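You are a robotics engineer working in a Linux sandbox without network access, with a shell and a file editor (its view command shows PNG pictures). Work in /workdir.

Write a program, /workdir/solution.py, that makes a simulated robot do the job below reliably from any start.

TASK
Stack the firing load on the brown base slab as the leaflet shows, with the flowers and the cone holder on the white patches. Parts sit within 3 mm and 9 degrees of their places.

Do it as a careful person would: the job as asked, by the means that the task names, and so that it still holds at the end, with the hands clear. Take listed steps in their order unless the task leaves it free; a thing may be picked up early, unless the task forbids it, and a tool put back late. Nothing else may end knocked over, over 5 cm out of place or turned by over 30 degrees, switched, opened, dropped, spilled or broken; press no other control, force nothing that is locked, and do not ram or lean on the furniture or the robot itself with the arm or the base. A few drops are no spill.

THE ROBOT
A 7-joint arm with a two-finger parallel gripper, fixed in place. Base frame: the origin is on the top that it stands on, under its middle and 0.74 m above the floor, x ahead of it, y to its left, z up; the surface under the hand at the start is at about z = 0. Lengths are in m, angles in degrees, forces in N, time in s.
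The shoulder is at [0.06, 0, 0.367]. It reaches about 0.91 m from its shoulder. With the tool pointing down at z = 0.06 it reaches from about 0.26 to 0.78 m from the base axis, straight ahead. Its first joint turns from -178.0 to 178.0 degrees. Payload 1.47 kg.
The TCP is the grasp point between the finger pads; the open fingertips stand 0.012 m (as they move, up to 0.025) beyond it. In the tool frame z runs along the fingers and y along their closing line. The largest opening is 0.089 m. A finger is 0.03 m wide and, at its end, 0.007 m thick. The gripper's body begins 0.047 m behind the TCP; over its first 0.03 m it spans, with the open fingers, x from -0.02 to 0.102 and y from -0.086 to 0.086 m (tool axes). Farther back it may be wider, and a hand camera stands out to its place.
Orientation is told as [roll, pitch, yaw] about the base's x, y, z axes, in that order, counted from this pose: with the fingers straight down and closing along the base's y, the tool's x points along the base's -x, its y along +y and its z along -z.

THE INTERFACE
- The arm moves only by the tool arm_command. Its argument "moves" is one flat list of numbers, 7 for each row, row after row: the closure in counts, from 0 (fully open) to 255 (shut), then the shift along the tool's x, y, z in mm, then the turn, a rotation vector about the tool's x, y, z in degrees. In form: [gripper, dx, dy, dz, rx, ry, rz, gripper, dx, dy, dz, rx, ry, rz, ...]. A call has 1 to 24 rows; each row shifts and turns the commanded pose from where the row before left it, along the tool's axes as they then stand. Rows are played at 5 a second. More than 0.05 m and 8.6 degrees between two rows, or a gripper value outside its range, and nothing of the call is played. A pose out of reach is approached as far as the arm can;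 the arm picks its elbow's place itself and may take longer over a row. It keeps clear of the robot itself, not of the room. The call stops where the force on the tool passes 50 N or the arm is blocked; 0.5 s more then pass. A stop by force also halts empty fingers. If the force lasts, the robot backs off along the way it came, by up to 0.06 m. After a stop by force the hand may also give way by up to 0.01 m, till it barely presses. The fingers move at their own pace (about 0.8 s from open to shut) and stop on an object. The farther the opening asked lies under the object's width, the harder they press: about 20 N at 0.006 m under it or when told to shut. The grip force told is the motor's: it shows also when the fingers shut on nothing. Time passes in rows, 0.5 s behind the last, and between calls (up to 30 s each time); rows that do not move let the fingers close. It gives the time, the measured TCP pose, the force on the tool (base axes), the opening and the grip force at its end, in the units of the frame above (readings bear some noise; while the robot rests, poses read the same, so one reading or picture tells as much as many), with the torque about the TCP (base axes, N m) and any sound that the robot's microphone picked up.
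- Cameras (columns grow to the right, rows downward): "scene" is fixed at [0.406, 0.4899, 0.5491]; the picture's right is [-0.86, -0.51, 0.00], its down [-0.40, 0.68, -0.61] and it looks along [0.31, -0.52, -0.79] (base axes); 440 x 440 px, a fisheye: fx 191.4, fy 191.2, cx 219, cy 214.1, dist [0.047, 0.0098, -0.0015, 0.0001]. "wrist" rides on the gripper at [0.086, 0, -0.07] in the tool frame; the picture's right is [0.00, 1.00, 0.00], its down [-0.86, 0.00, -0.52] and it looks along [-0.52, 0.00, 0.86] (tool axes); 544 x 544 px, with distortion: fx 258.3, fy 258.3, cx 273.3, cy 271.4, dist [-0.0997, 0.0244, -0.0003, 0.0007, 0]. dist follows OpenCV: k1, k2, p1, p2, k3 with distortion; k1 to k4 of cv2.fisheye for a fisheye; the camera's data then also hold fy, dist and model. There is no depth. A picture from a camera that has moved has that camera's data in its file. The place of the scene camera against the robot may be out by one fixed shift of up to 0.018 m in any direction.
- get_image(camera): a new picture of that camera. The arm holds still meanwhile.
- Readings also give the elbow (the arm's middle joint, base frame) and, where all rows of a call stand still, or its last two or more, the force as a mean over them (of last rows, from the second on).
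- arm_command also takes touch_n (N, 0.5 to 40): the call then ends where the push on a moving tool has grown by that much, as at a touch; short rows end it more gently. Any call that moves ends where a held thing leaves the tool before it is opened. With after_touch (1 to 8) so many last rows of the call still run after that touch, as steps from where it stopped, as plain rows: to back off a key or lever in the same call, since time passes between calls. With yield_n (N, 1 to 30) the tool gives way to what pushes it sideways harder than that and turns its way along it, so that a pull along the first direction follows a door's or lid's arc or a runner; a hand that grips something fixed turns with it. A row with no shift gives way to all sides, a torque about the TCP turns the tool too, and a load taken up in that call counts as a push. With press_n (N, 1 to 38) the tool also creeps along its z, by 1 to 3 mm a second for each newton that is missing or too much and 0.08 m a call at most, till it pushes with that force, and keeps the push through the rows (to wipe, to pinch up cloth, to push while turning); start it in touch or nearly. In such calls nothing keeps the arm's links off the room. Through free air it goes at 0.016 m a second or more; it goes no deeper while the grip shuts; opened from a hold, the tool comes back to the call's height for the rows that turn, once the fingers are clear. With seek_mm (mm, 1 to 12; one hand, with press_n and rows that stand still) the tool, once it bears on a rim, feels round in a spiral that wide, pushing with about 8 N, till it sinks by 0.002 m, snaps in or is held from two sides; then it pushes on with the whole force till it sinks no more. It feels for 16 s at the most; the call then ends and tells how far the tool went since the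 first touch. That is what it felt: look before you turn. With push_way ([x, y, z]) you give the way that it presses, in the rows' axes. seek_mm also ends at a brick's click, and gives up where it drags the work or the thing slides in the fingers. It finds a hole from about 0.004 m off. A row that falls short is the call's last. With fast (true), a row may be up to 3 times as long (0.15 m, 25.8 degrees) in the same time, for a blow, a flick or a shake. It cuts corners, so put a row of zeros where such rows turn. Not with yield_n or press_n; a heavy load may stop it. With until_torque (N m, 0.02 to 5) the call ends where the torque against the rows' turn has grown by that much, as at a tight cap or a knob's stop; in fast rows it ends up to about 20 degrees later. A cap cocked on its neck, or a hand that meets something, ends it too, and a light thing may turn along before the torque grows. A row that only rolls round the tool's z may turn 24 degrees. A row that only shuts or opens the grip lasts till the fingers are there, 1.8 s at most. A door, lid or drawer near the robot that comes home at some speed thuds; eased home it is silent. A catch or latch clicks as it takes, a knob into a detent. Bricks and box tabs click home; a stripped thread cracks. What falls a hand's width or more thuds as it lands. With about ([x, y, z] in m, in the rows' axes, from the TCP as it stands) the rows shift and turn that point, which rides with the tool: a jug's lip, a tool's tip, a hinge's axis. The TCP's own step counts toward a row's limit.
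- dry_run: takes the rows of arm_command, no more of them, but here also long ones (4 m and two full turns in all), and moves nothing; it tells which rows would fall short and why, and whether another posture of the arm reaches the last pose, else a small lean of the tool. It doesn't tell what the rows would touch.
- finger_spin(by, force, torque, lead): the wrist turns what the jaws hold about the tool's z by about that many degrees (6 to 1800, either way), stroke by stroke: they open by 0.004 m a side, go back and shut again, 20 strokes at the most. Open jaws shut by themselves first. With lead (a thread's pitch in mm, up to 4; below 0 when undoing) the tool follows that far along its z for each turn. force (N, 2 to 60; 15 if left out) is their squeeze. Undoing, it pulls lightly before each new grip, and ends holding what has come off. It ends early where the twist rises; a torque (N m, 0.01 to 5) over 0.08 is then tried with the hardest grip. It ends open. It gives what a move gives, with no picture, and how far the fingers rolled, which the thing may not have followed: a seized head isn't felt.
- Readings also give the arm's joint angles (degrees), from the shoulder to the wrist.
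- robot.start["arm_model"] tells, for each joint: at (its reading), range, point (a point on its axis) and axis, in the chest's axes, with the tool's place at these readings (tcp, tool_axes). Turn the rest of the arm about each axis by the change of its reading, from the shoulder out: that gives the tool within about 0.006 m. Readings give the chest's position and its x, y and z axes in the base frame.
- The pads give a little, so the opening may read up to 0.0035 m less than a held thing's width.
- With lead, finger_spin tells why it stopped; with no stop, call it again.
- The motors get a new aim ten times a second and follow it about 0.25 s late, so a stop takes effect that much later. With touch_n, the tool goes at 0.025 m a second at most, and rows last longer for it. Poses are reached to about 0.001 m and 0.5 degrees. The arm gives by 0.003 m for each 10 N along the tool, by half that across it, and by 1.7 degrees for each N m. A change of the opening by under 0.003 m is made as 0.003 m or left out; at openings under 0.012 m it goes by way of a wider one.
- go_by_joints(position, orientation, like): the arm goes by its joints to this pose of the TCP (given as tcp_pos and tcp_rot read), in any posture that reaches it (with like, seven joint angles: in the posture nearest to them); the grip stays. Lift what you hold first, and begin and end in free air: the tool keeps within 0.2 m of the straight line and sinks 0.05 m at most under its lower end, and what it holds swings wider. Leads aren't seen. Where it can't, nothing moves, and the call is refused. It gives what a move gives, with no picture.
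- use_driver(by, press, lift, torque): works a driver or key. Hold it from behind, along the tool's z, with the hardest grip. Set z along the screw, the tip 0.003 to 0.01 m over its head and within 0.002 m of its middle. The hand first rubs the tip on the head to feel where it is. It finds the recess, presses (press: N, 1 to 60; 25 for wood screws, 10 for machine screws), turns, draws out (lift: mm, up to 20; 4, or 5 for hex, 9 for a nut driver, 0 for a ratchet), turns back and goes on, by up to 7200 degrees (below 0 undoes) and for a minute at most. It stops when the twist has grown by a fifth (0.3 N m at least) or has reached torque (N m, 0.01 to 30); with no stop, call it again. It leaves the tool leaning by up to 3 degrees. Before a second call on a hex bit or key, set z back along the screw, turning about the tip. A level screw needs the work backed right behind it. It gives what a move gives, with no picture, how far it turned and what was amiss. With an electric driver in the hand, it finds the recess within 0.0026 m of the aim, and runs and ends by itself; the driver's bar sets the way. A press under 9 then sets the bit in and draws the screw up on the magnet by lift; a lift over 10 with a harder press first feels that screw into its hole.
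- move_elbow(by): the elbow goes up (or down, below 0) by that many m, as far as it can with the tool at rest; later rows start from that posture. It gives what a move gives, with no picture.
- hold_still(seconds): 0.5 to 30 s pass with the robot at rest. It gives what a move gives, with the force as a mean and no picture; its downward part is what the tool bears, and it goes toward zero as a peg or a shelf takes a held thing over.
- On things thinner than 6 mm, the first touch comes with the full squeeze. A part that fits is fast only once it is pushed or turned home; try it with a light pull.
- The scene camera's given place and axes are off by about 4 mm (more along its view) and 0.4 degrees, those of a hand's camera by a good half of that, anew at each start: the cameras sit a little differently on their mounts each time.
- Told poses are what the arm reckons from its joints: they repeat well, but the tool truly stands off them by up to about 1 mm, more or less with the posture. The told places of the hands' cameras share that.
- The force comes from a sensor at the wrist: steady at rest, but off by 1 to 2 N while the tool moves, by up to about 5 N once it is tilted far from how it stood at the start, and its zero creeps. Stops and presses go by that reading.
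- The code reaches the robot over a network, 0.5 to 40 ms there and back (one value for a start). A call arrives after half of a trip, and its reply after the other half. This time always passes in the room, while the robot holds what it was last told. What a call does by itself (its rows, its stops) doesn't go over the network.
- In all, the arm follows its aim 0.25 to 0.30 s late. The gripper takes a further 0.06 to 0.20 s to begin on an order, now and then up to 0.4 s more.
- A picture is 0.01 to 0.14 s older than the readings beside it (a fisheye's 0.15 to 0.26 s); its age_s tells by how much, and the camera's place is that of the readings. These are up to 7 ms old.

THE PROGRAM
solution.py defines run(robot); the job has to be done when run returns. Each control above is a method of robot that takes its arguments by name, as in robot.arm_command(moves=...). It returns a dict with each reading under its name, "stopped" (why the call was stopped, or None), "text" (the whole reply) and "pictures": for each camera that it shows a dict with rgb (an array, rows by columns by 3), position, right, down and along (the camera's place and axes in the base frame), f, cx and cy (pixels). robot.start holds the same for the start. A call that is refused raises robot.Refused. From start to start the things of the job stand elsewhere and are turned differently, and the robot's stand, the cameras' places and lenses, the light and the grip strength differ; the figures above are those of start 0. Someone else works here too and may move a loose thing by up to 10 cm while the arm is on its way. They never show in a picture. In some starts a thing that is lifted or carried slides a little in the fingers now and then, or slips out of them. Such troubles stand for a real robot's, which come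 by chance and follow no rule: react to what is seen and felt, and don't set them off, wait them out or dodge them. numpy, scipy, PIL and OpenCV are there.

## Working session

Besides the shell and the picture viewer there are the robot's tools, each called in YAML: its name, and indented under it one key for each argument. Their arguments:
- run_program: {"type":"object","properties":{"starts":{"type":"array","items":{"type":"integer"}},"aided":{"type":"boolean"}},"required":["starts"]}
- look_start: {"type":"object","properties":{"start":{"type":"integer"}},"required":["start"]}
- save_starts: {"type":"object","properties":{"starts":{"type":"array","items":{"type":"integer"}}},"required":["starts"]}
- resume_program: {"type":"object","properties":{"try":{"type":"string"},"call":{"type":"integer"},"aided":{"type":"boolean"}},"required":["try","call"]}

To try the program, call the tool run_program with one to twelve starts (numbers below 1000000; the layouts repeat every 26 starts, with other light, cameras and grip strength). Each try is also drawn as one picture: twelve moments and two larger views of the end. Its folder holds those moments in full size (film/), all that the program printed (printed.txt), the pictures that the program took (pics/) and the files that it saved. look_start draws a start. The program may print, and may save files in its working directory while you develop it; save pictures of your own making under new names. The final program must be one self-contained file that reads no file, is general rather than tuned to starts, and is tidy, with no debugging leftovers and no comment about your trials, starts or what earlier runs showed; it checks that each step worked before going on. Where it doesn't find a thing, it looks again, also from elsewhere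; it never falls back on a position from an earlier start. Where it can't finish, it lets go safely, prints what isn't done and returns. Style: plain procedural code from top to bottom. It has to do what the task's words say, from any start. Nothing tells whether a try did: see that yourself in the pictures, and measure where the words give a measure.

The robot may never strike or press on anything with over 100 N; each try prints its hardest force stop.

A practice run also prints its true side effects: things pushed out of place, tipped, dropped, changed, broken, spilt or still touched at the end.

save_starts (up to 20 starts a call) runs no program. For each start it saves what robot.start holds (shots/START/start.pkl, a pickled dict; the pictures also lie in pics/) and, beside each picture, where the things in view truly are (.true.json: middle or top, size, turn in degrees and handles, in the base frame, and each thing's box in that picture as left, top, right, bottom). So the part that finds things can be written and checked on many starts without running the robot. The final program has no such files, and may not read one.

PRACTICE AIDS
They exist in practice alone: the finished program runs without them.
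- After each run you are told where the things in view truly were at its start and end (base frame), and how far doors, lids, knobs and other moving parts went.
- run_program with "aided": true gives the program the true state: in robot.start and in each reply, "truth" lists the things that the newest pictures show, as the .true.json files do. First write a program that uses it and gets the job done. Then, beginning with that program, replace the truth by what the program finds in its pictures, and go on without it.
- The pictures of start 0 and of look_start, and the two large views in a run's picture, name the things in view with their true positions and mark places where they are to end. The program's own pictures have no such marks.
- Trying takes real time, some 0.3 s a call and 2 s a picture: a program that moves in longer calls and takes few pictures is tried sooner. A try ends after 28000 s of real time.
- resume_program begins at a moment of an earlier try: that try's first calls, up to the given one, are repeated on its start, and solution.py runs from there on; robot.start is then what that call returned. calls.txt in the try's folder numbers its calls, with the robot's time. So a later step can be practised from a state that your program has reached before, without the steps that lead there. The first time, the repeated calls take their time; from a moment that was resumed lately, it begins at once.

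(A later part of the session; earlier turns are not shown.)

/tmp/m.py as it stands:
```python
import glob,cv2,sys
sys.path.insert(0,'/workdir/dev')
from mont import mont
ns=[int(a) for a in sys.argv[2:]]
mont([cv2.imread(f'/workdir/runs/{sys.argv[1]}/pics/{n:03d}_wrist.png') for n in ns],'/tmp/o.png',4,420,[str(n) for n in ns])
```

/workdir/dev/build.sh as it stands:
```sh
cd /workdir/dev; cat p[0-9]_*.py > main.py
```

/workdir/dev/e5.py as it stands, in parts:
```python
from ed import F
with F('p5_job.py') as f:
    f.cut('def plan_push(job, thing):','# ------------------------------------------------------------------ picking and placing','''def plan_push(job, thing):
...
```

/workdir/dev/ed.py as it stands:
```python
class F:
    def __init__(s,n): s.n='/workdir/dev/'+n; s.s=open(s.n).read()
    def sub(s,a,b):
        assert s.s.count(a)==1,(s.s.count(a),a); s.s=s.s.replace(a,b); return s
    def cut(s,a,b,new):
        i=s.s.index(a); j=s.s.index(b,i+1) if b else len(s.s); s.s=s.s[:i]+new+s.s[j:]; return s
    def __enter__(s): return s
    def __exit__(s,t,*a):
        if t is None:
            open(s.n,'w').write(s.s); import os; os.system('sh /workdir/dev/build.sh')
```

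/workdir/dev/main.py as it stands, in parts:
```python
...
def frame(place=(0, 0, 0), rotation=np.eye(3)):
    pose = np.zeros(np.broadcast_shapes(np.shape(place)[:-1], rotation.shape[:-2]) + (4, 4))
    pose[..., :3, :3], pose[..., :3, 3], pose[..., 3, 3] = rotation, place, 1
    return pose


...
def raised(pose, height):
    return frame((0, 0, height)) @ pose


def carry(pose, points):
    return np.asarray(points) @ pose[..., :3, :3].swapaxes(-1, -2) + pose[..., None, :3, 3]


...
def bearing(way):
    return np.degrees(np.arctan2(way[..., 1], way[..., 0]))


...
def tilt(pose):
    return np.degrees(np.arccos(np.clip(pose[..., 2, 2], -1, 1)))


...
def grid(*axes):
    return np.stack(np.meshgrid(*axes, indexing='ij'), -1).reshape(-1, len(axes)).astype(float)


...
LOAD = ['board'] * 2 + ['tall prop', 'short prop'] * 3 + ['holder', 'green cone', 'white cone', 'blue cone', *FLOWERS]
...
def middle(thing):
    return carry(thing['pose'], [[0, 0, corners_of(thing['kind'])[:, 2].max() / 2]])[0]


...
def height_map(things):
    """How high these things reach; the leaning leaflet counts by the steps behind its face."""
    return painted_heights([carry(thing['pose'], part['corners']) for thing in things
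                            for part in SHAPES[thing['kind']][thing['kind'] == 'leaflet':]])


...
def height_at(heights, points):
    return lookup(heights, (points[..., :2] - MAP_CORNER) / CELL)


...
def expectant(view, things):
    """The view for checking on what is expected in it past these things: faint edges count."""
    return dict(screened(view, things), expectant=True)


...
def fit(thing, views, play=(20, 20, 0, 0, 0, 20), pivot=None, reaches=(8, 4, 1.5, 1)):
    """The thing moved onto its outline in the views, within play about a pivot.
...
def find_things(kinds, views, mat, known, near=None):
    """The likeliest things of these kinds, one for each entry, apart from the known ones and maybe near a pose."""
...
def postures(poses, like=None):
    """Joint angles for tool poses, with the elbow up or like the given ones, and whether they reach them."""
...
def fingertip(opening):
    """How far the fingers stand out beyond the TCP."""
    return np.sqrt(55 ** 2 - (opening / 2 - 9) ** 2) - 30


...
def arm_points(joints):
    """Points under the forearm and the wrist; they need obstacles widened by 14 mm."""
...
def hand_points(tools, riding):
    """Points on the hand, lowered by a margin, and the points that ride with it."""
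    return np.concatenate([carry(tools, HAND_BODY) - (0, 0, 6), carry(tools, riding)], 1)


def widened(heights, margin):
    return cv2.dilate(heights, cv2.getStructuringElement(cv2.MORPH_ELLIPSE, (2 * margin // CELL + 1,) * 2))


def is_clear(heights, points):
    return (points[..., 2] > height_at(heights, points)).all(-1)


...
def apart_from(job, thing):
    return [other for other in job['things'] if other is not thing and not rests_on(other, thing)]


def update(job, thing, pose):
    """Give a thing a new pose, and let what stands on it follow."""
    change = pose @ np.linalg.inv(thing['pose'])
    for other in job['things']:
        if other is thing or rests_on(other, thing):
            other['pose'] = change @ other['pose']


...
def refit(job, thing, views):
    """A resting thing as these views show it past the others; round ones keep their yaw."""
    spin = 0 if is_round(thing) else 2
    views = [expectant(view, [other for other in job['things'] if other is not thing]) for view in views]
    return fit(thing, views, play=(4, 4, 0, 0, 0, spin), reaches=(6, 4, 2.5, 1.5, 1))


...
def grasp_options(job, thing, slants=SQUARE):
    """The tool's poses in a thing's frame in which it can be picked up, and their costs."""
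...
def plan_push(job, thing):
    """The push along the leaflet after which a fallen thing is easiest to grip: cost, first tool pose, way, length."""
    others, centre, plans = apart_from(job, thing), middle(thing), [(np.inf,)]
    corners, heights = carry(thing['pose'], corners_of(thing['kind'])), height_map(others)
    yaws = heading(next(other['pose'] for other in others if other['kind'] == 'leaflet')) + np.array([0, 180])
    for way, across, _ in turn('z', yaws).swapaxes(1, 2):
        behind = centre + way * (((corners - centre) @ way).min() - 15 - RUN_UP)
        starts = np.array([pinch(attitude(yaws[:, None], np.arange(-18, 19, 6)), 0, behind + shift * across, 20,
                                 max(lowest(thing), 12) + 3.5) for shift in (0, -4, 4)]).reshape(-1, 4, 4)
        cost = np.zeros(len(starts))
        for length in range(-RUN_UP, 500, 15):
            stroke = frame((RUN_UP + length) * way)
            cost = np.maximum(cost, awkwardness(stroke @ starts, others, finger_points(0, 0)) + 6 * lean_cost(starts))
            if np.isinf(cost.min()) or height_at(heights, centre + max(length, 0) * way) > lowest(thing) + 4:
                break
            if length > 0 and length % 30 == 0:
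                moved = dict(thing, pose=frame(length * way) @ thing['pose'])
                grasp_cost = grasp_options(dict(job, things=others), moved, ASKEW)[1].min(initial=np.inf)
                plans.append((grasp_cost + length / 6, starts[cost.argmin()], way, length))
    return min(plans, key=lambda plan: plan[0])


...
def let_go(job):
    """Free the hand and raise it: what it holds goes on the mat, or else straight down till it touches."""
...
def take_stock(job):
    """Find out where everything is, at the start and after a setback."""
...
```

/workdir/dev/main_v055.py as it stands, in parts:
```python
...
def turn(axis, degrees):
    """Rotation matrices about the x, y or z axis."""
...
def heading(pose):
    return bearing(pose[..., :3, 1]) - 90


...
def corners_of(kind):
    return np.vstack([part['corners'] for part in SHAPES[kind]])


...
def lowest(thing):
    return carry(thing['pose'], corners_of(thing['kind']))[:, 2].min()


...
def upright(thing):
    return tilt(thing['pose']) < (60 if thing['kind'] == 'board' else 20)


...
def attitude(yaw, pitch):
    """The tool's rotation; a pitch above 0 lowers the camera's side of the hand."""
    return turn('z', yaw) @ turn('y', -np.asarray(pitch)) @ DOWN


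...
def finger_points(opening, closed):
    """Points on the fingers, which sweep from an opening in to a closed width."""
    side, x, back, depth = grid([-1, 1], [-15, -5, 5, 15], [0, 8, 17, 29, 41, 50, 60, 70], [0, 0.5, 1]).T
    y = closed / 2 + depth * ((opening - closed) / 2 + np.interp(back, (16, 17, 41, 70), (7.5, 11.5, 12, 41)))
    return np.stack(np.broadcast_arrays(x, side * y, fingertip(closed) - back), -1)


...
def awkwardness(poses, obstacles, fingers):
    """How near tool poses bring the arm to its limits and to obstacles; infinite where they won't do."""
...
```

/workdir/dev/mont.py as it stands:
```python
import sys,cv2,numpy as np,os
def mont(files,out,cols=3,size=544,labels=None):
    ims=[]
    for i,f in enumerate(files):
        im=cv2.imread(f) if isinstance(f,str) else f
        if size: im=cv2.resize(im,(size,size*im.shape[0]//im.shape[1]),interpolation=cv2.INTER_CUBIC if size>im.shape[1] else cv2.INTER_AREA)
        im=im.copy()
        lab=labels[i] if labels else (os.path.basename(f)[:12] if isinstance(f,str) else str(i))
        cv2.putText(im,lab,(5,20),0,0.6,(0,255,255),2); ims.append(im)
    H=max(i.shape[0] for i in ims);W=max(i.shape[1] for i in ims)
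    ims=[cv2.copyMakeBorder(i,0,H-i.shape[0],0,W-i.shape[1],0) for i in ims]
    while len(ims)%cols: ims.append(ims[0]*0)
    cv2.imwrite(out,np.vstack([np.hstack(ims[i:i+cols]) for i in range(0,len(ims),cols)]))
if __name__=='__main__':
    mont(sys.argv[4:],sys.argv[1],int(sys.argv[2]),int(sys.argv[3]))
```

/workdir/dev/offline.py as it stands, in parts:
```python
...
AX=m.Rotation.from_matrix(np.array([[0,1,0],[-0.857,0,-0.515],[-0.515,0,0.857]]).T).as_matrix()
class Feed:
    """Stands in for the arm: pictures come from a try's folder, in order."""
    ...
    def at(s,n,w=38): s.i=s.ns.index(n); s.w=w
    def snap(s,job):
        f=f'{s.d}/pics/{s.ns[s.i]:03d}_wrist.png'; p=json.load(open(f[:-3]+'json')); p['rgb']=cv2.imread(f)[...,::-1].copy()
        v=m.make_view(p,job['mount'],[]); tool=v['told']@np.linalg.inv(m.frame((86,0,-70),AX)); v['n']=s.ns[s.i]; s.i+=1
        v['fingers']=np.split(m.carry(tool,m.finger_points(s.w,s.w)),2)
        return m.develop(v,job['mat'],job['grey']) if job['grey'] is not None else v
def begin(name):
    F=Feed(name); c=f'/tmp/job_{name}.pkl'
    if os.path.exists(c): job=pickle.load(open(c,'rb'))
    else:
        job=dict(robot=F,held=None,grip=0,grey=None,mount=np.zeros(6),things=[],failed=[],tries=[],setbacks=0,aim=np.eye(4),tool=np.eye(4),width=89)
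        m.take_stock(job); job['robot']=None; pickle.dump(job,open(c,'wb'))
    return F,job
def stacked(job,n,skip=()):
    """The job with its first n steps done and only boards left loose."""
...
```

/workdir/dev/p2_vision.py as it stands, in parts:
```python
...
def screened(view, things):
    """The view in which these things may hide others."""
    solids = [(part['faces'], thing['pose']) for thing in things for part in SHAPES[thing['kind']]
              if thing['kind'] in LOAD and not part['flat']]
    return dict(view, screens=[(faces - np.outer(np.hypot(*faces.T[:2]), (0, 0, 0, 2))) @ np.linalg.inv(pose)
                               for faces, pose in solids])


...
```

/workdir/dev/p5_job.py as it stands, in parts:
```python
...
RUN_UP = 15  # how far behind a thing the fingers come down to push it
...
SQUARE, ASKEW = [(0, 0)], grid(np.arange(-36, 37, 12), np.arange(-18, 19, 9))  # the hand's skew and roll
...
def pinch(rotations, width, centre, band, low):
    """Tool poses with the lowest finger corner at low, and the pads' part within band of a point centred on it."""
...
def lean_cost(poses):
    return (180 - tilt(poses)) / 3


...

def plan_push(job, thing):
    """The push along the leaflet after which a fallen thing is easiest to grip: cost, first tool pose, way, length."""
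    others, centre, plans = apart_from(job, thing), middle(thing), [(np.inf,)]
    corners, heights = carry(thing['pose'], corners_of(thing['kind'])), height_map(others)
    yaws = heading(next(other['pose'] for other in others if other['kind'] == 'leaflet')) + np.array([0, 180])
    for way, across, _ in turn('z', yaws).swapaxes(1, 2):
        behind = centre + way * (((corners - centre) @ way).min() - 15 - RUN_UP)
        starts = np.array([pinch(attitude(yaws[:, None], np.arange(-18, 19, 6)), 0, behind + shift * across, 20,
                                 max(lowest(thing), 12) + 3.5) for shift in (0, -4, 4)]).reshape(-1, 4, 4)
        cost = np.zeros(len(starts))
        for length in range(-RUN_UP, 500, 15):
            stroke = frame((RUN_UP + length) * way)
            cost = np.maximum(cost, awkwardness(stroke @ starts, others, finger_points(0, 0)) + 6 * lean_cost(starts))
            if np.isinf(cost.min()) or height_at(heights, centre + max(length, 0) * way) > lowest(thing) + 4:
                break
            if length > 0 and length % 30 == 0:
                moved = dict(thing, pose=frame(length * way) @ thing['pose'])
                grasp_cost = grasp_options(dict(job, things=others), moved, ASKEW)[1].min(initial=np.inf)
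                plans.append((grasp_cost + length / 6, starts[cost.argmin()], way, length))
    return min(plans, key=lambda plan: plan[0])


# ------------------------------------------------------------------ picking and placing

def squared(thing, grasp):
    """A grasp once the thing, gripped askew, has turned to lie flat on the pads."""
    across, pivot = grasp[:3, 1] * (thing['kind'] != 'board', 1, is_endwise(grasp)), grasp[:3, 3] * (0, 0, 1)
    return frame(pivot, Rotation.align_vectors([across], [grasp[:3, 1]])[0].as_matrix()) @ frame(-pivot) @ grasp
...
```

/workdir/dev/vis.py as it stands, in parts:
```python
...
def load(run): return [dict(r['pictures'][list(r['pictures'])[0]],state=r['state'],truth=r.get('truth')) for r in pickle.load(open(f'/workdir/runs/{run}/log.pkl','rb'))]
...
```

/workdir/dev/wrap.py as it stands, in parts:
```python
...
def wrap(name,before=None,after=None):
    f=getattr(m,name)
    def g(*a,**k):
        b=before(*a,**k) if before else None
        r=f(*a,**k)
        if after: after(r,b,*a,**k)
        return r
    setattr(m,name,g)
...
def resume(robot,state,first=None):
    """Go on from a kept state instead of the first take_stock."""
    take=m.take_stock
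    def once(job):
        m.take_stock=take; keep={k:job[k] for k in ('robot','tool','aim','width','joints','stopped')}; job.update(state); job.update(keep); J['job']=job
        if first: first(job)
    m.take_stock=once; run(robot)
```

```bash
cd /workdir/dev; cat > t_7022.py <<'EOF'
from offline import *
np.set_printoptions(precision=1,suppress=True,linewidth=200)
F,job0=begin('055_start7022'); print('mount',job0['mount'])
job=stacked(job0,13)
for t in job0['things']: print(t['kind'],m.middle(t) if t['kind'] not in('robot','leaflet','mat') else t['pose'][:3,3],round(m.tilt(t['pose'])))
for study,conf in (((488,493,498),504),((544,549,554),560),((597,602,607),None)):
    V=[]
    for n in study: F.at(n,38 if n<500 else 14); V.append(F.snap(job))
    f=m.find_things(['short prop'],V,job['mat'],job['things'])[0]
    f=m.fit(f,[m.expectant(v,job['things']) for v in V],play=(4,4,2,8,8,5),reaches=(4,2,1))
    print('prop',m.middle(f),'tilt',m.tilt(f['pose']),'bearing',m.bearing(f['pose'][:3,2]),f['support'])
    pickle.dump((job,f),open(f'/tmp/s7022_{study[0]}.pkl','wb'))
    if conf:
        F.at(conf); v=F.snap(job); tool=m.raised(v['told']@np.linalg.inv(m.frame((86,0,-70),AX)),-65)
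        print(' tool',tool[:3,3],'z',tool[:3,2].round(2),'pitch',-np.degrees(np.arcsin(tool[2,0])))
        g=np.linalg.inv(f['pose'])@tool; print(' in prop frame',g[:3,3],'y',g[:3,1].round(2))
        print(' prop axis in tool', m.carry(np.linalg.inv(g),[(0,0,0),(0,0,26),(0,0,52)]), 'tip',m.fingertip(25))
EOF
python t_7022.py
```

```text
mount [ 0.4  1.   1.  -0.3 -0.   0.2]
robot [0. 0. 0.] 0
mat [621.  -52.1   0. ] 0
leaflet [ 481.7 -189.8    0. ] 0
slab [627.9 -76.4  25. ] 0
board [ 737.8 -288.4   28.5] 0
board [ 855.5 -172.6   28.5] 0
short prop [347.8  88.8  46.8] 0
tall prop [441.6 302.8  55.8] 0
tall prop [293.3 175.6  55.8] 0
short prop [388.6 144.2  46.8] 0
holder [643.3  87.5  19.2] 0
dahlia [380.6 224.1  27.5] 0
tall prop [ 508.7 -127.6   55.8] 0
white cone [576.7 156.6  41.1] 0
peony [517.  133.6  30. ] 0
green cone [478.5 256.5  41.1] 0
blue cone [527.6 206.5  41.1] 0
rose [443.4 174.2  30. ] 0
short prop [263.3  -1.7  13.2] 92
prop [262.7  -2.4  12.2] tilt 90.83881621551623 bearing -140.76436369575748 0.8324873096446701
 tool [264.4  -0.8  30.2] z [-0.4 -0.3 -0.9] pitch 29.932559670606373
 in prop frame [-3.3 17.7 32.2] y [ 1.   0.2 -0. ]
 prop axis in tool [[36.9  0.2 -1. ]
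 [14.6  0.1 12.3]
 [-7.8  0.1 25.6]] tip 24.888523390595964
prop [288.8  -0.4  12.3] tilt 90.70801908026631 bearing -137.67998614433955 0.8436018957345972
 tool [289.6   0.6  30.5] z [-0.3 -0.3 -0.9] pitch 24.013773354788945
 in prop frame [-0.7 18.1 33.3] y [ 1.  0. -0.]
 prop axis in tool [[37.8  0.3  2.6]
 [14.2  0.2 13.5]
 [-9.4  0.1 24.3]] tip 24.888523390595964
prop [304.5 -56.3  11.8] tilt 91.19982861927069 bearing -130.89396856388032 0.9368421052631579
```

```bash
cd /workdir/dev; cat > t_7022b.py <<'EOF'
from offline import *
np.set_printoptions(precision=1,suppress=True,linewidth=200)
job,f=pickle.load(open('/tmp/s7022_597.pkl','rb')); job['things'].append(f)
L=[t for t in job['things'] if t['kind']=='leaflet'][0]['pose']; I=np.linalg.inv(L)
print('axis in leaflet frame',m.carry(I@f['pose'],[(0,0,0),(0,0,52),(0,0,69.6)]))
print('mat edge',m.carry(I@job['mat'],[(420,165,0),(200,165,0),(-420,165,0)]),'robot',m.carry(I,[(137,-134,0),(137,216,0),(60,0,0)]))
g,c=m.grasp_options(job,f,m.ASKEW); print(len(c)); print(m.plan_push(job,f))
H=m.height_map(m.apart_from(job,f)); P=m.carry(L,m.grid(np.arange(-300,-170,6),np.arange(-42,90,6),[0])); print(m.height_at(H,P).reshape(22,22))
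EOF
python t_7022b.py
```

```text
axis in leaflet frame [[222.  -10.4  12.5]
 [219.8  41.6  11.4]
 [219.1  59.1  11.1]]
mat edge [[ 419.3  -47.5   -0. ]
 [ 199.4  -38.8   -0. ]
 [-420.1  -14.4   -0. ]] robot [[289.1 195.8  -0. ]
 [529.2 -58.9  -0. ]
 [437.  151.1  -0. ]]
0
(inf,)
[[ 33  33  12  12  12   0   0   0   0   0   0   0   0   0   0   0   0   0   0   0   0   0]
 [ 33  33  12  12   0   0   0   0   0   0   0   0   0   0   0   0   0   0   0   0   0   0]
 [ 33  33  12  12   0   0   0   0   0   0   0   0   0   0   0   0   0   0   0   0   0   0]
 [ 33  33  12  12   0   0   0   0   0   0   0   0   0   0   0   0   0   0   0   0   0   0]
 [ 33  33  12  12   0   0   0   0   0   0   0   0   0   0   0   0   0   0   0   0   0   0]
 [ 33  33  12  12   0   0   0   0   0   0   0   0   0   0   0   0   0   0   0   0   0   0]
 [ 33  33  12  12   0   0   0   0   0   0   0   0   0   0   0   0   0   0   0   0   0   0]
 [ 33  33  12  12   0   0   0   0   0   0   0   0   0   0   0   0   0   0   0   0   0   0]
 [ 33  33  12  12   0   0   0   0   0   0   0   0   0   0   0   0   0   0   0   0   0   0]
 [ 33  33  12  12   0   0   0   0   0   0   0   0   0   0   0   0   0   0   0   0   0   0]
 [ 33  33  12  12   0   0   0   0   0   0   0   0   0   0   0   0   0   0   0   0   0   0]
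 [ 33  12  12  12   0   0   0   0   0   0   0   0   0   0   0   0   0   0   0   0   0   0]
 [ 33  12  12  12   0   0   0   0   0   0   0   0   0   0   0   0   0   0   0   0   0   0]
 [ 33  12  12  12   0   0   0   0   0   0   0   0   0   0   0   0   0   0   0   0   0   0]
 [ 33  12  12  12   0   0   0   0   0   0   0   0   0   0   0   0   0   0   0   0   0   0]
 [ 33  12  12  12   0   0   0  15  25  35  55  65  75  85  95 115 125 135 145 155 175 185]
 [ 33  12  12  12   0   0   0  15  25  35  55  65  75  85  95 115 125 135 145 165 175 185]
 [ 33  12  12  12   0   0   0  15  25  35  55  65  75  85 105 115 125 135 145 165 175 185]
 [ 33  12  12  12   0   0   0  15  25  35  55  65  75  85 105 115 125 135 145 165 175 185]
 [ 33  12  12  12   0   0   0  15  35  45  55  65  75  85 105 115 125 135 145 165 175 185]
 [ 33  12  12  12   0   0   0  15  25  45  55  65  75  85 105 115 125 135 145 165 175 185]
 [ 33  12  12  12   0   0   0  15  25  45  55  65  75  85 105 115 125 135 145 165 175 185]]
```

```bash
cd /workdir/dev; cat t_4025.py | head -30; cat t_gut3.py | head -40; cat gutter.py; ls /tmp/*.pkl
```

```text
from offline import *
np.set_printoptions(precision=1,suppress=True,linewidth=200)
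F,job0=begin('051_start4025')
job=stacked(job0,13); F.at(463); m.survey(job)
inv=np.linalg.inv(job['mat'])
for t in job['things']:
    if m.is_loose(t) or t['kind'] in('leaflet','slab'): print(t['kind'],(inv@t['pose'])[:3,3],m.heading(inv@t['pose']),m.tilt(t['pose']),t.get('support'))
t=[t for t in job['things'] if m.is_loose(t) and 'prop' in t['kind']][0]
F.at(490); m.study(job,t); print(m.middle(t),m.carry(inv,[m.middle(t)]),m.tilt(t['pose']),m.bearing((inv@t['pose'])[:3,2]),m.lowest(t),t['support'])
print('in leaflet frame',m.carry(np.linalg.inv(job['things'][2]['pose']),[m.middle(t)]))
print(m.grasp_options(job,t)[1]); g,c=m.grasp_options(job,t,m.ASKEW); print(np.sort(c)[:20])
job['robot']=None; pickle.dump(job,open('/tmp/state4025.pkl','wb'))
import os,sys,time;sys.path.insert(0,'/workdir/dev')
from offline import *
res=[]
for s in list(RUNS)[int(sys.argv[1])::2]:
    F,mat=truth_things(s); leaf=F[-1]; job0=dict(things=F,mat=mat,failed=[],held=None)
    row=[]; t0=time.time()
    for kind,n,xs in (('tall',7,(-130,10,130)),('short',13,(-70,70,160))):
        job=stacked(job0,n)
        for i,x in enumerate(xs):
            lx=(np.linalg.inv(mat)@leaf['pose']@m.frame((x,0,0)))[:2,3]; y=max(min(177.5,lx[1]-7.7),170)
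            t=dict(kind=kind+' prop',pose=mat@m.frame((lx[0],y,0))@m.resting(kind+' prop',m.turn('z',90+180*i)@m.turn('x',90)))
            J=dict(job,things=job['things']+[t]); c=m.grasp_options(J,t,m.ASKEW)[1]
            if len(c): row.append(f'G{c.min():.0f}'); res.append(1); continue
            try:
                T,way,length=m.plan_push(J,t); moved=dict(t,pose=m.frame(length*way)@t['pose'])
                row.append(f"{length*np.sign(way@mat[:3,0]):+.0f}/p{np.degrees(np.arcsin(-T[2,0])):+.0f}/c{m.grasp_options(job,moved,m.ASKEW)[1].min():.0f}"); res.append(1)
            except RuntimeError: row.append('---'); res.append(0)
        row.append('|')
    print(f'{s:2d}',*row,f'{time.time()-t0:.0f}s',flush=True)
print(np.mean(res))
# practice only: lays props in the gutter between mat and leaflet, to exercise the recovery
import wrap, numpy as np
m=wrap.m
wrap.wrap('push_along',before=lambda job,t,start,way,length:wrap.say('PUSH',start[:3,3],f'lean {180-m.tilt(start):.0f}',way,length))
def lay(job,kind,x,rng):
    leaf=job['things'][2]['pose']; plans=[]
    for t in [t for t in job['things'] if t['kind']==kind and m.upright(t)]:
        targets=np.array([leaf@m.frame((x,-17,40))@m.resting(kind,m.turn('z',a)@m.turn('x',90)@m.turn('z',s)) for a in (90,270) for s in range(0,360,15)])
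        poses,_=m.grasp_poses(t); g=np.linalg.inv(t['pose'])@poses; c=m.awkwardness(poses,m.apart_from(job,t),m.fingers_for(t))
        keep=(c==c.min((0,1)))&(c<60)&(abs(m.PITCHES)>=36)
        plans.append((t,*m.best_transfer(job,t,(g[keep],c[keep]),targets)))
    t,cost,grasp,target=min(plans,key=lambda p:p[1])
    if not np.isfinite(cost): wrap.say('cannot lay',kind,x); return False
    m.pick(job,t,grasp); m.travel(job,m.raised(target@t['grasp'],40)); m.glide(job,target@t['grasp'],step=6,touch_n=5)
    wrap.say('## LAID',kind,x,round(cost)); job['held']=None; m.set_opening(job,31); job['robot'].hold_still(seconds=1); m.glide(job,m.raised(job['aim'],100)); return True
def stack(job):
    rng=S['rng']
    while True:
        for _ in range(8):
            fallen=[t for t in job['things'] if m.family(t['kind'])=='prop' and not m.upright(t)]
            if not fallen: break
            m.put_aside(job,fallen[0]) if fallen[0].get('studied') else m.study(job,fallen[0])
        if not S['todo']: raise wrap.Done
        kind=S['todo'].pop()
        if any(lay(job,kind,rng.uniform(-150,160),rng) for _ in range(4)): m.take_stock(job)
S={}
m.stack=stack
def run(robot):
    S.update(rng=np.random.default_rng(int(np.asarray(robot.start['pictures']['wrist']['rgb']).sum())),todo=['tall prop','short prop','tall prop']); wrap.LIMIT[0]=520; wrap.run(robot)
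/tmp/F0.pkl
/tmp/F1.pkl
/tmp/F11.pkl
/tmp/F14.pkl
/tmp/F17.pkl
/tmp/F2.pkl
/tmp/F20.pkl
/tmp/F22.pkl
/tmp/F25.pkl
/tmp/F3.pkl
/tmp/F4.pkl
/tmp/F5.pkl
/tmp/F6.pkl
/tmp/F8.pkl
/tmp/F9.pkl
/tmp/conepick.pkl
/tmp/hand.pkl
/tmp/job_044_start2004.pkl
/tmp/job_044_start2007.pkl
/tmp/job_051_start4025.pkl
/tmp/job_055_start7022.pkl
/tmp/s6010.pkl
/tmp/s7022_488.pkl
/tmp/s7022_544.pkl
/tmp/s7022_597.pkl
/tmp/state2007.pkl
/tmp/state4025.pkl
```

```bash
cd /workdir/dev; cat > /tmp/e.py <<'EOF'
from ed import F
s=open('p5_job.py').read()
a=s.index('def plan_push'); b=s.index('# ------------------------------------------------------------------ picking and placing')
new='''def plan_push(job, thing):
    """The push along or across the leaflet that best frees a fallen thing: cost, first tool pose, way and length."""
    others, centre, best = apart_from(job, thing), middle(thing), (np.inf,)
    corners, heights = carry(thing['pose'], corners_of(thing['kind'])), height_map(others)
    yaws = heading(next(other['pose'] for other in others if other['kind'] == 'leaflet')) + np.array([0, 180])
    for turned, half_finger, floor in ((0, 15, 12), (180, 15, 12), (90, 8, 0), (270, 8, 0)):
        way, across, _ = turn('z', yaws[0] + turned).T
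        extent = (corners - centre) @ way
        behind, front = centre + way * (extent.min() - half_finger - RUN_UP), centre + way * (extent.max() - 4)
        starts = np.array([pinch(attitude(yaws[:, None], np.arange(-42, 43, 6)), 0, behind + shift * across, 8,
                                 max(lowest(thing), floor) + 3.5) for shift in (0, -4, 4)]).reshape(-1, 4, 4)
        cost = np.zeros(len(starts))
        for length in range(-RUN_UP, 500, 15):
            stroke = frame((RUN_UP + length) * way)
            cost = np.maximum(cost, awkwardness(stroke @ starts, others, finger_points(0, 0)) + 6 * lean_cost(starts))
            level = height_at(heights, centre) - 4 < height_at(heights, front + length * way) < lowest(thing) + 4
            if np.isinf(cost.min()) or length > 0 and not level or length / 6 > best[0]:
                break
            if length == 15 or length > 0 and length % 30 == 0:
                moved = dict(thing, pose=frame(length * way) @ thing['pose'])
                price = grasp_options(dict(job, things=others), moved, ASKEW)[1].min(initial=np.inf) + length / 6
                if price < best[0]:
                    best = price, starts[cost.argmin()], way, length
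    return best


'''
open('p5_job.py','w').write(s[:a]+new+s[b:])
EOF
cp p5_job.py /tmp/p5_v055.py; PYTHONPATH=. python /tmp/e.py; sh build.sh; cat > t_push.py <<'EOF'
from offline import *
import time,importlib.util
spec=importlib.util.spec_from_file_location('old','main_v055.py'); old=importlib.util.module_from_spec(spec); spec.loader.exec_module(old)
np.set_printoptions(precision=1,suppress=True,linewidth=200)
def show(M,job,f):
    t0=time.time(); p=M.plan_push(job,f); L=[t for t in job['things'] if t['kind']=='leaflet'][0]['pose']; I=np.linalg.inv(L)
    print('  ',M.__name__,f'{time.time()-t0:.0f}s',*(['none'] if len(p)==1 else [round(p[0]),(I@p[1])[:3,3],'z',(I@p[1])[:3,2].round(2),'way',I[:3,:3]@p[2],p[3]]),flush=True)
if __name__=='__main__':
    job,f=pickle.load(open('/tmp/s7022_597.pkl','rb')); job['things'].append(f); S=[(job,f)]
    for n in ('4025','2007'):
        job=pickle.load(open(f'/tmp/state{n}.pkl','rb')); S.append((job,[t for t in job['things'] if 'prop' in t['kind'] and not m.upright(t)][0]))
    for job,f in S:
        print(m.middle(f),m.grasp_options(job,f,m.ASKEW)[1].min(initial=np.inf)); show(m,job,f); show(old,job,f)
EOF
python t_push.py
```

```text
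[304.5 -56.3  11.8] inf
   main 1s none
   old 0s none
[396.2 -77.   12.5] inf
   main 18s 48 [ 79.5 -16.3  39.8] z [ 0.  0. -1.] way [ 1. -0.  0.] 150
   old 25s 48 [ 79.5 -16.3  39.8] z [ 0.  0. -1.] way [ 1. -0.  0.] 150
[412.5 -71.   25.2] 77.5806865402985
   main 1s none
   old 0s none
```

```bash
cd /workdir/dev; cat > t_push2.py <<'EOF'
from t_push import *
job,thing=pickle.load(open('/tmp/s7022_597.pkl','rb')); job['things'].append(thing)
from main import *
others, centre = apart_from(job, thing), middle(thing)
corners, heights = carry(thing['pose'], corners_of(thing['kind'])), height_map(others)
L=next(other['pose'] for other in others if other['kind'] == 'leaflet'); I=np.linalg.inv(L)
yaws = heading(L) + np.array([0, 180])
way, across, _ = turn('z', yaws[0] + 270).T
extent = (corners - centre) @ way
behind, front = centre + way * (extent.min() - 8 - RUN_UP), centre + way * (extent.max() - 4)
print(carry(I,[behind,front,centre]),height_at(heights,centre),lowest(thing))
starts = np.array([pinch(attitude(yaws[:, None], np.arange(-60, 61, 6)), 0, behind + shift * across, 8, max(lowest(thing), 0) + 3.5) for shift in (0, -4, 4,8)])
for length in (-15,0,15,30):
    P=frame((15+length)*way)@starts
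    print(length,height_at(heights, front + length * way)); print(awkwardness(P,others,finger_points(0,0)).reshape(8,-1))
    if length==-15:
        T=P.reshape(-1,4,4); j,r=postures(T); print('reach',(r&(abs(j[:,6])<168)).reshape(8,-1)*1); print('hand',is_clear(heights,hand_points(T,finger_points(0,0))).reshape(8,-1)*1); print('arm',is_clear(widened(heights,14),arm_points(j)).reshape(8,-1)*1)
for length in (15,25,30):
    moved = dict(thing, pose=frame(length * way) @ thing['pose']); print(length,np.sort(grasp_options(dict(job, things=others), moved, ASKEW)[1])[:5])
EOF
python t_push2.py
```

```text
[[220.5  82.4  11.8]
 [220.5  -7.   11.8]
 [220.5  24.4  11.8]] 0 -1.0026466451353642
-15 0
[[inf inf inf inf inf inf inf inf inf inf inf inf inf inf inf inf inf inf inf inf inf]
 [inf inf inf inf inf inf inf inf inf inf inf inf inf inf inf inf inf inf inf inf inf]
 [inf inf inf inf inf inf inf inf inf inf inf inf inf inf inf inf inf inf inf inf inf]
 [inf inf inf inf inf inf inf inf inf inf inf inf inf inf inf inf inf inf inf inf inf]
 [inf inf inf inf inf inf inf inf inf inf inf inf inf inf inf inf inf inf inf inf inf]
 [inf inf inf inf inf inf inf inf inf inf inf inf inf inf inf inf inf inf inf inf inf]
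 [inf inf inf inf inf inf inf inf inf inf inf inf inf inf inf inf inf inf inf inf inf]
 [inf inf inf inf inf inf inf inf inf inf inf inf inf inf inf inf inf inf inf inf inf]]
reach [[1 1 1 0 1 0 0 0 0 0 1 1 1 1 1 1 1 1 1 1 1]
 [0 0 0 0 0 0 0 0 0 0 1 0 0 0 0 0 1 0 1 1 1]
 [1 1 1 0 1 0 0 0 0 0 1 1 1 1 1 1 1 1 1 1 1]
 [0 0 0 0 0 0 0 0 0 0 1 0 0 0 0 0 1 0 1 1 1]
 [1 1 1 0 1 0 0 0 0 0 1 1 1 1 1 1 1 1 1 1 1]
 [0 0 0 0 0 0 0 0 0 1 1 0 0 0 0 0 1 0 1 1 1]
 [1 1 1 0 1 0 0 0 0 0 1 1 1 1 1 1 1 1 1 1 1]
 [0 0 0 0 0 0 0 0 0 1 1 0 0 0 0 0 1 0 1 1 1]]
hand [[0 0 0 0 0 0 0 0 0 0 0 0 0 0 0 0 0 0 0 0 0]
 [0 0 0 0 0 0 0 0 0 0 0 0 0 0 0 0 0 0 0 0 0]
 [0 0 0 0 0 0 0 0 0 0 0 0 0 0 0 0 0 0 0 0 0]
 [0 0 0 0 0 0 0 0 0 0 0 0 0 0 0 0 0 0 0 0 0]
 [0 0 0 0 0 0 0 0 0 0 0 0 0 0 0 0 0 0 0 0 0]
 [0 0 0 0 0 0 0 0 0 0 0 0 0 0 0 0 0 0 0 0 0]
 [0 0 0 0 0 0 0 0 0 0 0 0 0 0 0 0 0 0 0 0 0]
 [0 0 0 0 0 0 0 0 0 0 0 0 0 0 0 0 0 0 0 0 0]]
arm [[0 0 0 0 0 0 0 0 0 0 0 0 0 0 0 0 0 0 0 0 0]
 [0 0 0 0 0 0 0 0 0 0 0 0 0 0 0 0 0 0 0 0 0]
 [0 0 0 0 0 0 0 0 0 0 0 0 0 0 0 0 0 0 0 0 0]
 [0 0 0 0 0 0 0 0 0 0 0 0 0 0 0 0 0 0 0 0 0]
 [0 0 0 0 0 0 0 0 0 0 0 0 0 0 0 0 0 0 0 0 0]
 [0 0 0 0 0 0 0 0 0 0 0 0 0 0 0 0 0 0 0 0 0]
 [0 0 0 0 0 0 0 0 0 0 0 0 0 0 0 0 0 0 0 0 0]
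 [0 0 0 0 0 0 0 0 0 0 0 0 0 0 0 0 0 0 0 0 0]]
0 0
[[inf inf inf inf inf inf inf inf inf inf inf inf inf inf inf inf inf inf inf inf inf]
 [inf inf inf inf inf inf inf inf inf inf inf inf inf inf inf inf inf inf inf inf inf]
 [inf inf inf inf inf inf inf inf inf inf inf inf inf inf inf inf inf inf inf inf inf]
 [inf inf inf inf inf inf inf inf inf inf inf inf inf inf inf inf inf inf inf inf inf]
 [inf inf inf inf inf inf inf inf inf inf inf inf inf inf inf inf inf inf inf inf inf]
 [inf inf inf inf inf inf inf inf inf inf inf inf inf inf inf inf inf inf inf inf inf]
 [inf inf inf inf inf inf inf inf inf inf inf inf inf inf inf inf inf inf inf inf inf]
 [inf inf inf inf inf inf inf inf inf inf inf inf inf inf inf inf inf inf inf inf inf]]
15 0
[[inf inf inf inf inf inf inf inf inf inf inf inf inf inf inf inf inf inf inf inf inf]
 [inf inf inf inf inf inf inf inf inf inf inf inf inf inf inf inf inf inf inf inf inf]
 [inf inf inf inf inf inf inf inf inf inf inf inf inf inf inf inf inf inf inf inf inf]
 [inf inf inf inf inf inf inf inf inf inf inf inf inf inf inf inf inf inf inf inf inf]
 [inf inf inf inf inf inf inf inf inf inf inf inf inf inf inf inf inf inf inf inf inf]
 [inf inf inf inf inf inf inf inf inf inf inf inf inf inf inf inf inf inf inf inf inf]
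 [inf inf inf inf inf inf inf inf inf inf inf inf inf inf inf inf inf inf inf inf inf]
 [inf inf inf inf inf inf inf inf inf inf inf inf inf inf inf inf inf inf inf inf inf]]
30 0
[[inf inf inf inf inf inf inf inf inf inf inf inf inf inf inf inf inf inf inf inf inf]
 [inf inf inf inf inf inf inf inf inf inf inf inf inf inf inf inf inf inf inf inf inf]
 [inf inf inf inf inf inf inf inf inf inf inf inf inf inf inf inf inf inf inf inf inf]
 [inf inf inf inf inf inf inf inf inf inf inf inf inf inf inf inf inf inf inf inf inf]
 [inf inf inf inf inf inf inf inf inf inf inf inf inf inf inf inf inf inf inf inf inf]
 [inf inf inf inf inf inf inf inf inf inf inf inf inf inf inf inf inf inf inf inf inf]
 [inf inf inf inf inf inf inf inf inf inf inf inf inf inf inf inf inf inf inf inf inf]
 [inf inf inf inf inf inf inf inf inf inf inf inf inf inf inf inf inf inf inf inf inf]]
15 [106.5 118.  130.7 132.7 134.5]
25 [84.9 95.2 95.3 98.4 98.6]
30 [129.9 140.4 143.8 146.8 147.4]
```

```bash
cd /workdir/dev; cp /tmp/p5_v055.py p5_job.py; cat > /tmp/e.py <<'EOF'
from ed import F
with F('p5_job.py') as f:
    f.sub("""        starts = np.array([pinch(attitude(yaws[:, None], np.arange(-18, 19, 6)), 0, behind + shift * across, 20,
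                                 max(lowest(thing), 12) + 3.5) for shift in (0, -4, 4)]).reshape(-1, 4, 4)
        cost = np.zeros(len(starts))
""","""        shifts = np.r_[0, -4, 4, np.sort((corners - centre) @ across)[[0, -1]]]  # at its middle, or else at an end
        starts = np.array([pinch(attitude(yaws[:, None], np.arange(-18, 19, 6)), 0, behind + shift * across, 20,
                                 max(lowest(thing), 12) + 3.5) for shift in shifts]).reshape(-1, 4, 4)
        cost, prices = np.zeros(len(starts)), 6 * lean_cost(starts) + 300 * np.repeat(abs(shifts) > 4, len(starts) // 5)
""")
    f.sub("finger_points(0, 0)) + 6 * lean_cost(starts))","finger_points(0, 0)) + prices)")
EOF
PYTHONPATH=. python /tmp/e.py; python t_push.py
```

```text
[304.5 -56.3  11.8] inf
   main 9s 28 [177.4 -11.   39.8] z [ 0.  0. -1.] way [ 1. -0.  0.] 60
   old 0s none
[396.2 -77.   12.5] inf
   main 26s 48 [ 79.5 -16.3  39.8] z [ 0.  0. -1.] way [ 1. -0.  0.] 150
   old 26s 48 [ 79.5 -16.3  39.8] z [ 0.  0. -1.] way [ 1. -0.  0.] 150
[412.5 -71.   25.2] 77.5806865402985
   main 0s none
   old 0s none
```

```bash
cd /workdir/dev; cat > /tmp/e.py <<'EOF'
from ed import F
with F('p5_job.py') as f:
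    f.sub("""                                 max(lowest(thing), 12) + 3.5) for shift in shifts]).reshape(-1, 4, 4)
        cost, prices = np.zeros(len(starts)), 6 * lean_cost(starts) + 300 * np.repeat(abs(shifts) > 4, len(starts) // 5)
""","""                                 max(lowest(thing), 12) + 3.5) for shift in shifts])
        cost = prices = 6 * lean_cost(starts) + 300 * (abs(shifts) > 4)[:, None, None]
""")
    f.sub("starts[cost.argmin()], way, length))","starts.reshape(-1, 4, 4)[cost.argmin()], way, length))")
EOF
PYTHONPATH=. python /tmp/e.py; diff main_v055.py main.py; awk 'length > 120' main.py; python t_push.py
cp /tmp/s7022_597.pkl /workdir/dev/s7022.pkl
cat > /workdir/solution.py <<'EOF'
import sys,pickle; sys.path.insert(0,'/workdir/dev'); import wrap
wrap.wrap('push_along',before=lambda job,t,start,way,length:wrap.say('PUSH',start[:3,3],f'lean {180-wrap.m.tilt(start):.0f}',way,length))
def run(robot):
    state=pickle.load(open('/workdir/dev/s7022.pkl','rb'))[0]
    def first(job):
        job.update(grip=200,held=None,setbacks=3); wrap.m.let_go(job); wrap.m.take_stock(job)
    wrap.resume(robot,state,first)
EOF
```

```text
1227a1228
>         shifts = np.r_[0, -4, 4, np.sort((corners - centre) @ across)[[0, -1]]]  # at its middle, or else at an end
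1229,1230c1230,1231
<                                  max(lowest(thing), 12) + 3.5) for shift in (0, -4, 4)]).reshape(-1, 4, 4)
<         cost = np.zeros(len(starts))
---
>                                  max(lowest(thing), 12) + 3.5) for shift in shifts])
>         cost = prices = 6 * lean_cost(starts) + 300 * (abs(shifts) > 4)[:, None, None]
1233c1234
<             cost = np.maximum(cost, awkwardness(stroke @ starts, others, finger_points(0, 0)) + 6 * lean_cost(starts))
---
>             cost = np.maximum(cost, awkwardness(stroke @ starts, others, finger_points(0, 0)) + prices)
1239c1240
<                 plans.append((grasp_cost + length / 6, starts[cost.argmin()], way, length))
---
>                 plans.append((grasp_cost + length / 6, starts.reshape(-1, 4, 4)[cost.argmin()], way, length))
[304.5 -56.3  11.8] inf
   main 10s 28 [177.4 -11.   39.8] z [ 0.  0. -1.] way [ 1. -0.  0.] 60
   old 0s none
[396.2 -77.   12.5] inf
   main 27s 48 [ 79.5 -16.3  39.8] z [ 0.  0. -1.] way [ 1. -0.  0.] 150
   old 28s 48 [ 79.5 -16.3  39.8] z [ 0.  0. -1.] way [ 1. -0.  0.] 150
[412.5 -71.   25.2] 77.5806865402985
   main 0s none
   old 0s none
```

```bash
cd /workdir/dev; cat > /tmp/e.py <<'EOF'
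from ed import F
with F('p5_job.py') as f:
    f.sub("""                plans.append((grasp_cost + length / 6, starts.reshape(-1, 4, 4)[cost.argmin()], way, length))
""","""                start = starts.reshape(-1, 4, 4)[cost.argmin()]
                plans.append((grasp_cost + length / 6 + cost.min() / 10, start, way, length))
""")
EOF
PYTHONPATH=. python /tmp/e.py; python t_push.py
```

```text
[304.5 -56.3  11.8] inf
   main 10s 66 [177.4 -11.   39.8] z [ 0.  0. -1.] way [ 1. -0.  0.] 60
   old 0s none
[396.2 -77.   12.5] inf
   main 28s 51 [ 79.5 -16.3  39.8] z [ 0.  0. -1.] way [ 1. -0.  0.] 150
   old 26s 48 [ 79.5 -16.3  39.8] z [ 0.  0. -1.] way [ 1. -0.  0.] 150
[412.5 -71.   25.2] 77.5806865402985
   main 0s none
   old 0s none
```

resume_program:
  try: "055_start7022"
  call: 522
  aided: false

```text
start 7022: the program ran to its end; ended at 1061 s after 137 calls; force stops 0; side effects: none; picture: runs/056_start7022/film.png
truly, at the start (base frame, m): kiln base slab middle [0.628, -0.076, 0.026], turned 142.0 degrees; tall kiln prop middle [0.509, -0.128, 0.056], turned 27.0 degrees; tall kiln prop middle [0.441, 0.303, 0.056], turned 140.0 degrees; tall kiln prop middle [0.293, 0.175, 0.056], turned -116.0 degrees; kiln shelf board middle [0.855, -0.172, 0.029], turned 135.0 degrees; short kiln prop middle [0.263, -0.002, 0.013], turned -50.0 degrees; short kiln prop middle [0.348, 0.089, 0.047], turned -2.0 degrees; short kiln prop middle [0.389, 0.144, 0.047], turned -120.0 degrees; kiln shelf board middle [0.738, -0.288, 0.029], turned 135.0 degrees; unfired rose middle [0.442, 0.174, 0.03], turned -135.0 degrees; unfired dahlia middle [0.381, 0.223, 0.028], turned -80.0 degrees; unfired peony middle [0.516, 0.133, 0.03],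 turned -131.0 degrees; cone holder middle [0.643, 0.088, 0.02], turned 159.0 degrees; green firing cone middle [0.477, 0.255, 0.041], turned 135.0 degrees; white firing cone middle [0.575, 0.155, 0.041], turned 135.0 degrees; blue firing cone middle [0.526, 0.205, 0.041], turned 135.0 degrees
truly, at the end (base frame, m): kiln base slab middle [0.628, -0.076, 0.026], turned 142.0 degrees; tall kiln prop middle [0.601, 0.005, 0.074], turned -140.0 degrees; kiln shelf board middle [0.629, -0.077, 0.105], turned 142.0 degrees; short kiln prop middle [0.304, -0.056, 0.012], turned -41.0 degrees; short kiln prop middle [0.714, -0.084, 0.144], turned 33.0 degrees; short kiln prop middle [0.597, -0.116, 0.144], turned -115.0 degrees; kiln shelf board middle [0.738, -0.288, 0.029], turned 135.0 degrees; unfired rose middle [0.568, -0.065, 0.048], turned -51.0 degrees; unfired dahlia middle [0.661, -0.123, 0.125], turned -101.0 degrees; unfired peony middle [0.575, -0.058, 0.127], turned -112.0 degrees; firing load leaflet middle [0.418, -0.258, 0.133], turned 137.0 degrees; kiln ware board middle [0.621, -0.052, 0.012], turned 135.0 degrees
Setback: the short prop is not where it was seen
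Setback: the short prop is not where it was seen
Setback: the short prop is not where it was seen
calls 137 pics 36 306s {'arm_command': 43, 'go_by_joints': 125, 'hold_still': 27, 'get_image': 22}
```

```bash
cd /workdir/runs/056_start7022; cut -c1-200 trace.txt; ls pics | head -80 | tr '\n' ' '
```

```text
[19 p6 822s] survey short prop L 0.78 19
[19 p6 822s] CHECK
[25 p8 849s]   board s0.91 [ 1.1 -0.7]
[25 p8 849s]   dahlia s0.82/36 [0.7 0.6]
[25 p8 849s]   peony s0.81 [-0.9  0.6]
[25 p8 849s]   short s0.74 [-1.   0.6]
[25 p8 849s]   short s0.67 [-0.5  0.7]
[39 p11 868s] study short prop s0.92 tilt 91
[39 p11 868s] PUSH [360.1 -60.   39.8] lean 0 [-0.7  0.7  0. ] 60
[45 p12 886s]   short s0.08 [ 0.2 -0.9]
[45 p12 886s]   REQ ('hold_still', '', [0.3597, -0.0598, 0.105], [-0.4, -0.2, 0.0], 0.0)
[45 p12 886s] ## Setback: the short prop is not where it was seen
[65 p18 912s] survey short prop L 0.70 19
[65 p18 912s] CHECK
[71 p20 942s]   board s0.92 [-0.1  0. ]
[71 p20 942s]   dahlia s0.82/36 [-0.1  0.2]
[71 p20 942s]   peony s0.81 [ 0.  -0.1]
[71 p20 942s]   short s0.73 [0.  0.3]
[71 p20 942s]   short s0.74 [0.2 0. ]
[85 p23 961s] study short prop s0.85 tilt 91
[85 p23 961s] PUSH [360.  -60.2  39.8] lean 0 [-0.7  0.7  0. ] 60
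[91 p24 974s]   short s0.09 [-0.7 -1.3]
[91 p24 974s]   REQ ('hold_still', '', [0.3598, -0.0606, 0.1051], [-0.5, 0.0, -0.3], 0.0)
[91 p24 974s] ## Setback: the short prop is not where it was seen
[111 p30 1001s] survey short prop L 0.72 19
[111 p30 1001s] CHECK
[117 p32 1030s]   board s0.92 [0.1 0. ]
[117 p32 1030s]   dahlia s0.80/36 [ 0.1 -0.2]
[117 p32 1030s]   peony s0.85 [-0.  -0.1]
[117 p32 1030s]   short s0.73 [ 0.1 -0.1]
[117 p32 1030s]   short s0.69 [-0.4 -0. ]
[131 p35 1049s] study short prop s0.77 tilt 91
[131 p35 1049s] PUSH [359.9 -60.1  39.8] lean 0 [-0.7  0.7  0. ] 60
[137 p36 1061s]   short s0.05 [ 0.4 -0.4]
[137 p36 1061s]   REQ ('hold_still', '', [0.3597, -0.0601, 0.1048], [-0.4, 0.0, -0.3], 0.0)
[137 p36 1061s] ## Setback: the short prop is not where it was seen
572_wrist.json 572_wrist.png 576_wrist.json 576_wrist.png 579_wrist.json 579_wrist.png 582_wrist.json 582_wrist.png 585_wrist.json 585_wrist.png 588_wrist.json 588_wrist.png 591_wrist.json 591_wrist.png 594_wrist.json 594_wrist.png 599_wrist.json 599_wrist.png 604_wrist.json 604_wrist.png 609_wrist.json 609_wrist.png 615_wrist.json 615_wrist.png 620_wrist.json 620_wrist.png 623_wrist.json 623_wrist.png 627_wrist.json 627_wrist.png 630_wrist.json 630_wrist.png 633_wrist.json 633_wrist.png 636_wrist.json 636_wrist.png 639_wrist.json 639_wrist.png 642_wrist.json 642_wrist.png 647_wrist.json 647_wrist.png 652_wrist.json 652_wrist.png 657_wrist.json 657_wrist.png 663_wrist.json 663_wrist.png 668_wrist.json 668_wrist.png 671_wrist.json 671_wrist.png 674_wrist.json 674_wrist.png 677_wrist.json 677_wrist.png 680_wrist.json 680_wrist.png 684_wrist.json 684_wrist.png 687_wrist.json 687_wrist.png 690_wrist.json 690_wrist.png 694_wrist.json 694_wrist.png 699_wrist.json 699_wrist.png 704_wrist.json 704_wrist.png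 711_wrist.json 711_wrist.png 
```

```bash
cd /workdir/dev; python /tmp/m.py 056_start7022 599 604 609 615
```

```text
(no output)
```

View /tmp/o.png

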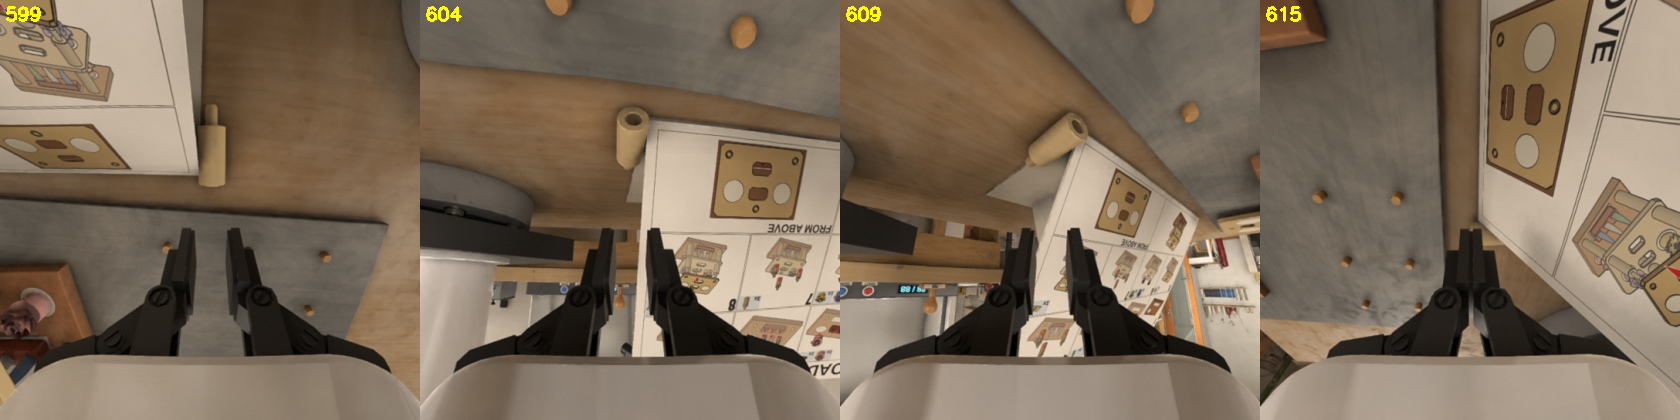

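```bash
cd /workdir/dev; cat > /tmp/e.py <<'EOF'
from ed import F
with F('p2_vision.py') as f:
    f.sub("""              if thing['kind'] in LOAD and not part['flat']]
""","""              if thing['kind'] in LOAD + ['leaflet'] and part['colour'] and not part['flat']]
""")
EOF
PYTHONPATH=. python /tmp/e.py; cat > t_scr.py <<'EOF'
from t_push import *
def chk(run,state,cases):
    F=Feed(run); job,f=state
    for n,w in cases:
        F.at(n,w); v=F.snap(job)
        for M in (old,m):
            r=M.refit(job,f,[v]); print(n,M.__name__,f"s{r['support']:.2f} in {r['in_sight']:.0f} firm {r['firm']:.0f}",m.middle(r)-m.middle(f),end=' | ')
        print()
job,f=pickle.load(open('/tmp/s7022_597.pkl','rb')); job['things'].append(f)
chk('056_start7022',(job,f),[(599,24),(604,24),(609,24),(615,0),(663,0),(711,0)])
job=pickle.load(open('/tmp/state4025.pkl','rb')); f=[t for t in job['things'] if 'prop' in t['kind'] and not m.upright(t)][0]
F=Feed('051_start4025'); i=F.ns.index(490); chk('051_start4025',(job,f),[(n,14) for n in F.ns[i:i+3]])
job=pickle.load(open('/tmp/state2007.pkl','rb')); 
EOF
python t_scr.py
```

```text
599 old s0.92 in 76 firm 76 [0.1 0.4 0. ] | 599 main s0.95 in 65 firm 65 [0.1 0.4 0. ] | 
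604 old s1.00 in 55 firm 55 [-0.2 -0.2  0. ] | 604 main s1.00 in 45 firm 45 [-0.2 -0.2  0. ] | 
609 old s1.00 in 64 firm 64 [-0.3  0.   0. ] | 609 main s1.00 in 64 firm 64 [-0.3  0.   0. ] | 
615 old s0.08 in 59 firm 59 [-0.5  0.6  0. ] | 615 main s0.33 in 7 firm 7 [-0.  -0.3  0. ] | 
663 old s0.09 in 58 firm 58 [-2.3  2.3  0. ] | 663 main s0.33 in 6 firm 6 [-0.2  0.5  0. ] | 
711 old s0.07 in 59 firm 59 [-0.1 -0.1  0. ] | 711 main s0.25 in 6 firm 6 [ 0. -0.  0.] | 
490 old s0.86 in 66 firm 66 [0.1 0.1 0. ] | 490 main s0.86 in 66 firm 66 [0.1 0.1 0. ] | 
495 old s0.93 in 67 firm 67 [-0.2 -0.1  0. ] | 495 main s0.93 in 67 firm 67 [-0.2 -0.1  0. ] | 
500 old s0.78 in 117 firm 117 [-0.1 -0.3  0. ] | 500 main s0.78 in 117 firm 117 [-0.1 -0.3  0. ] | 
```

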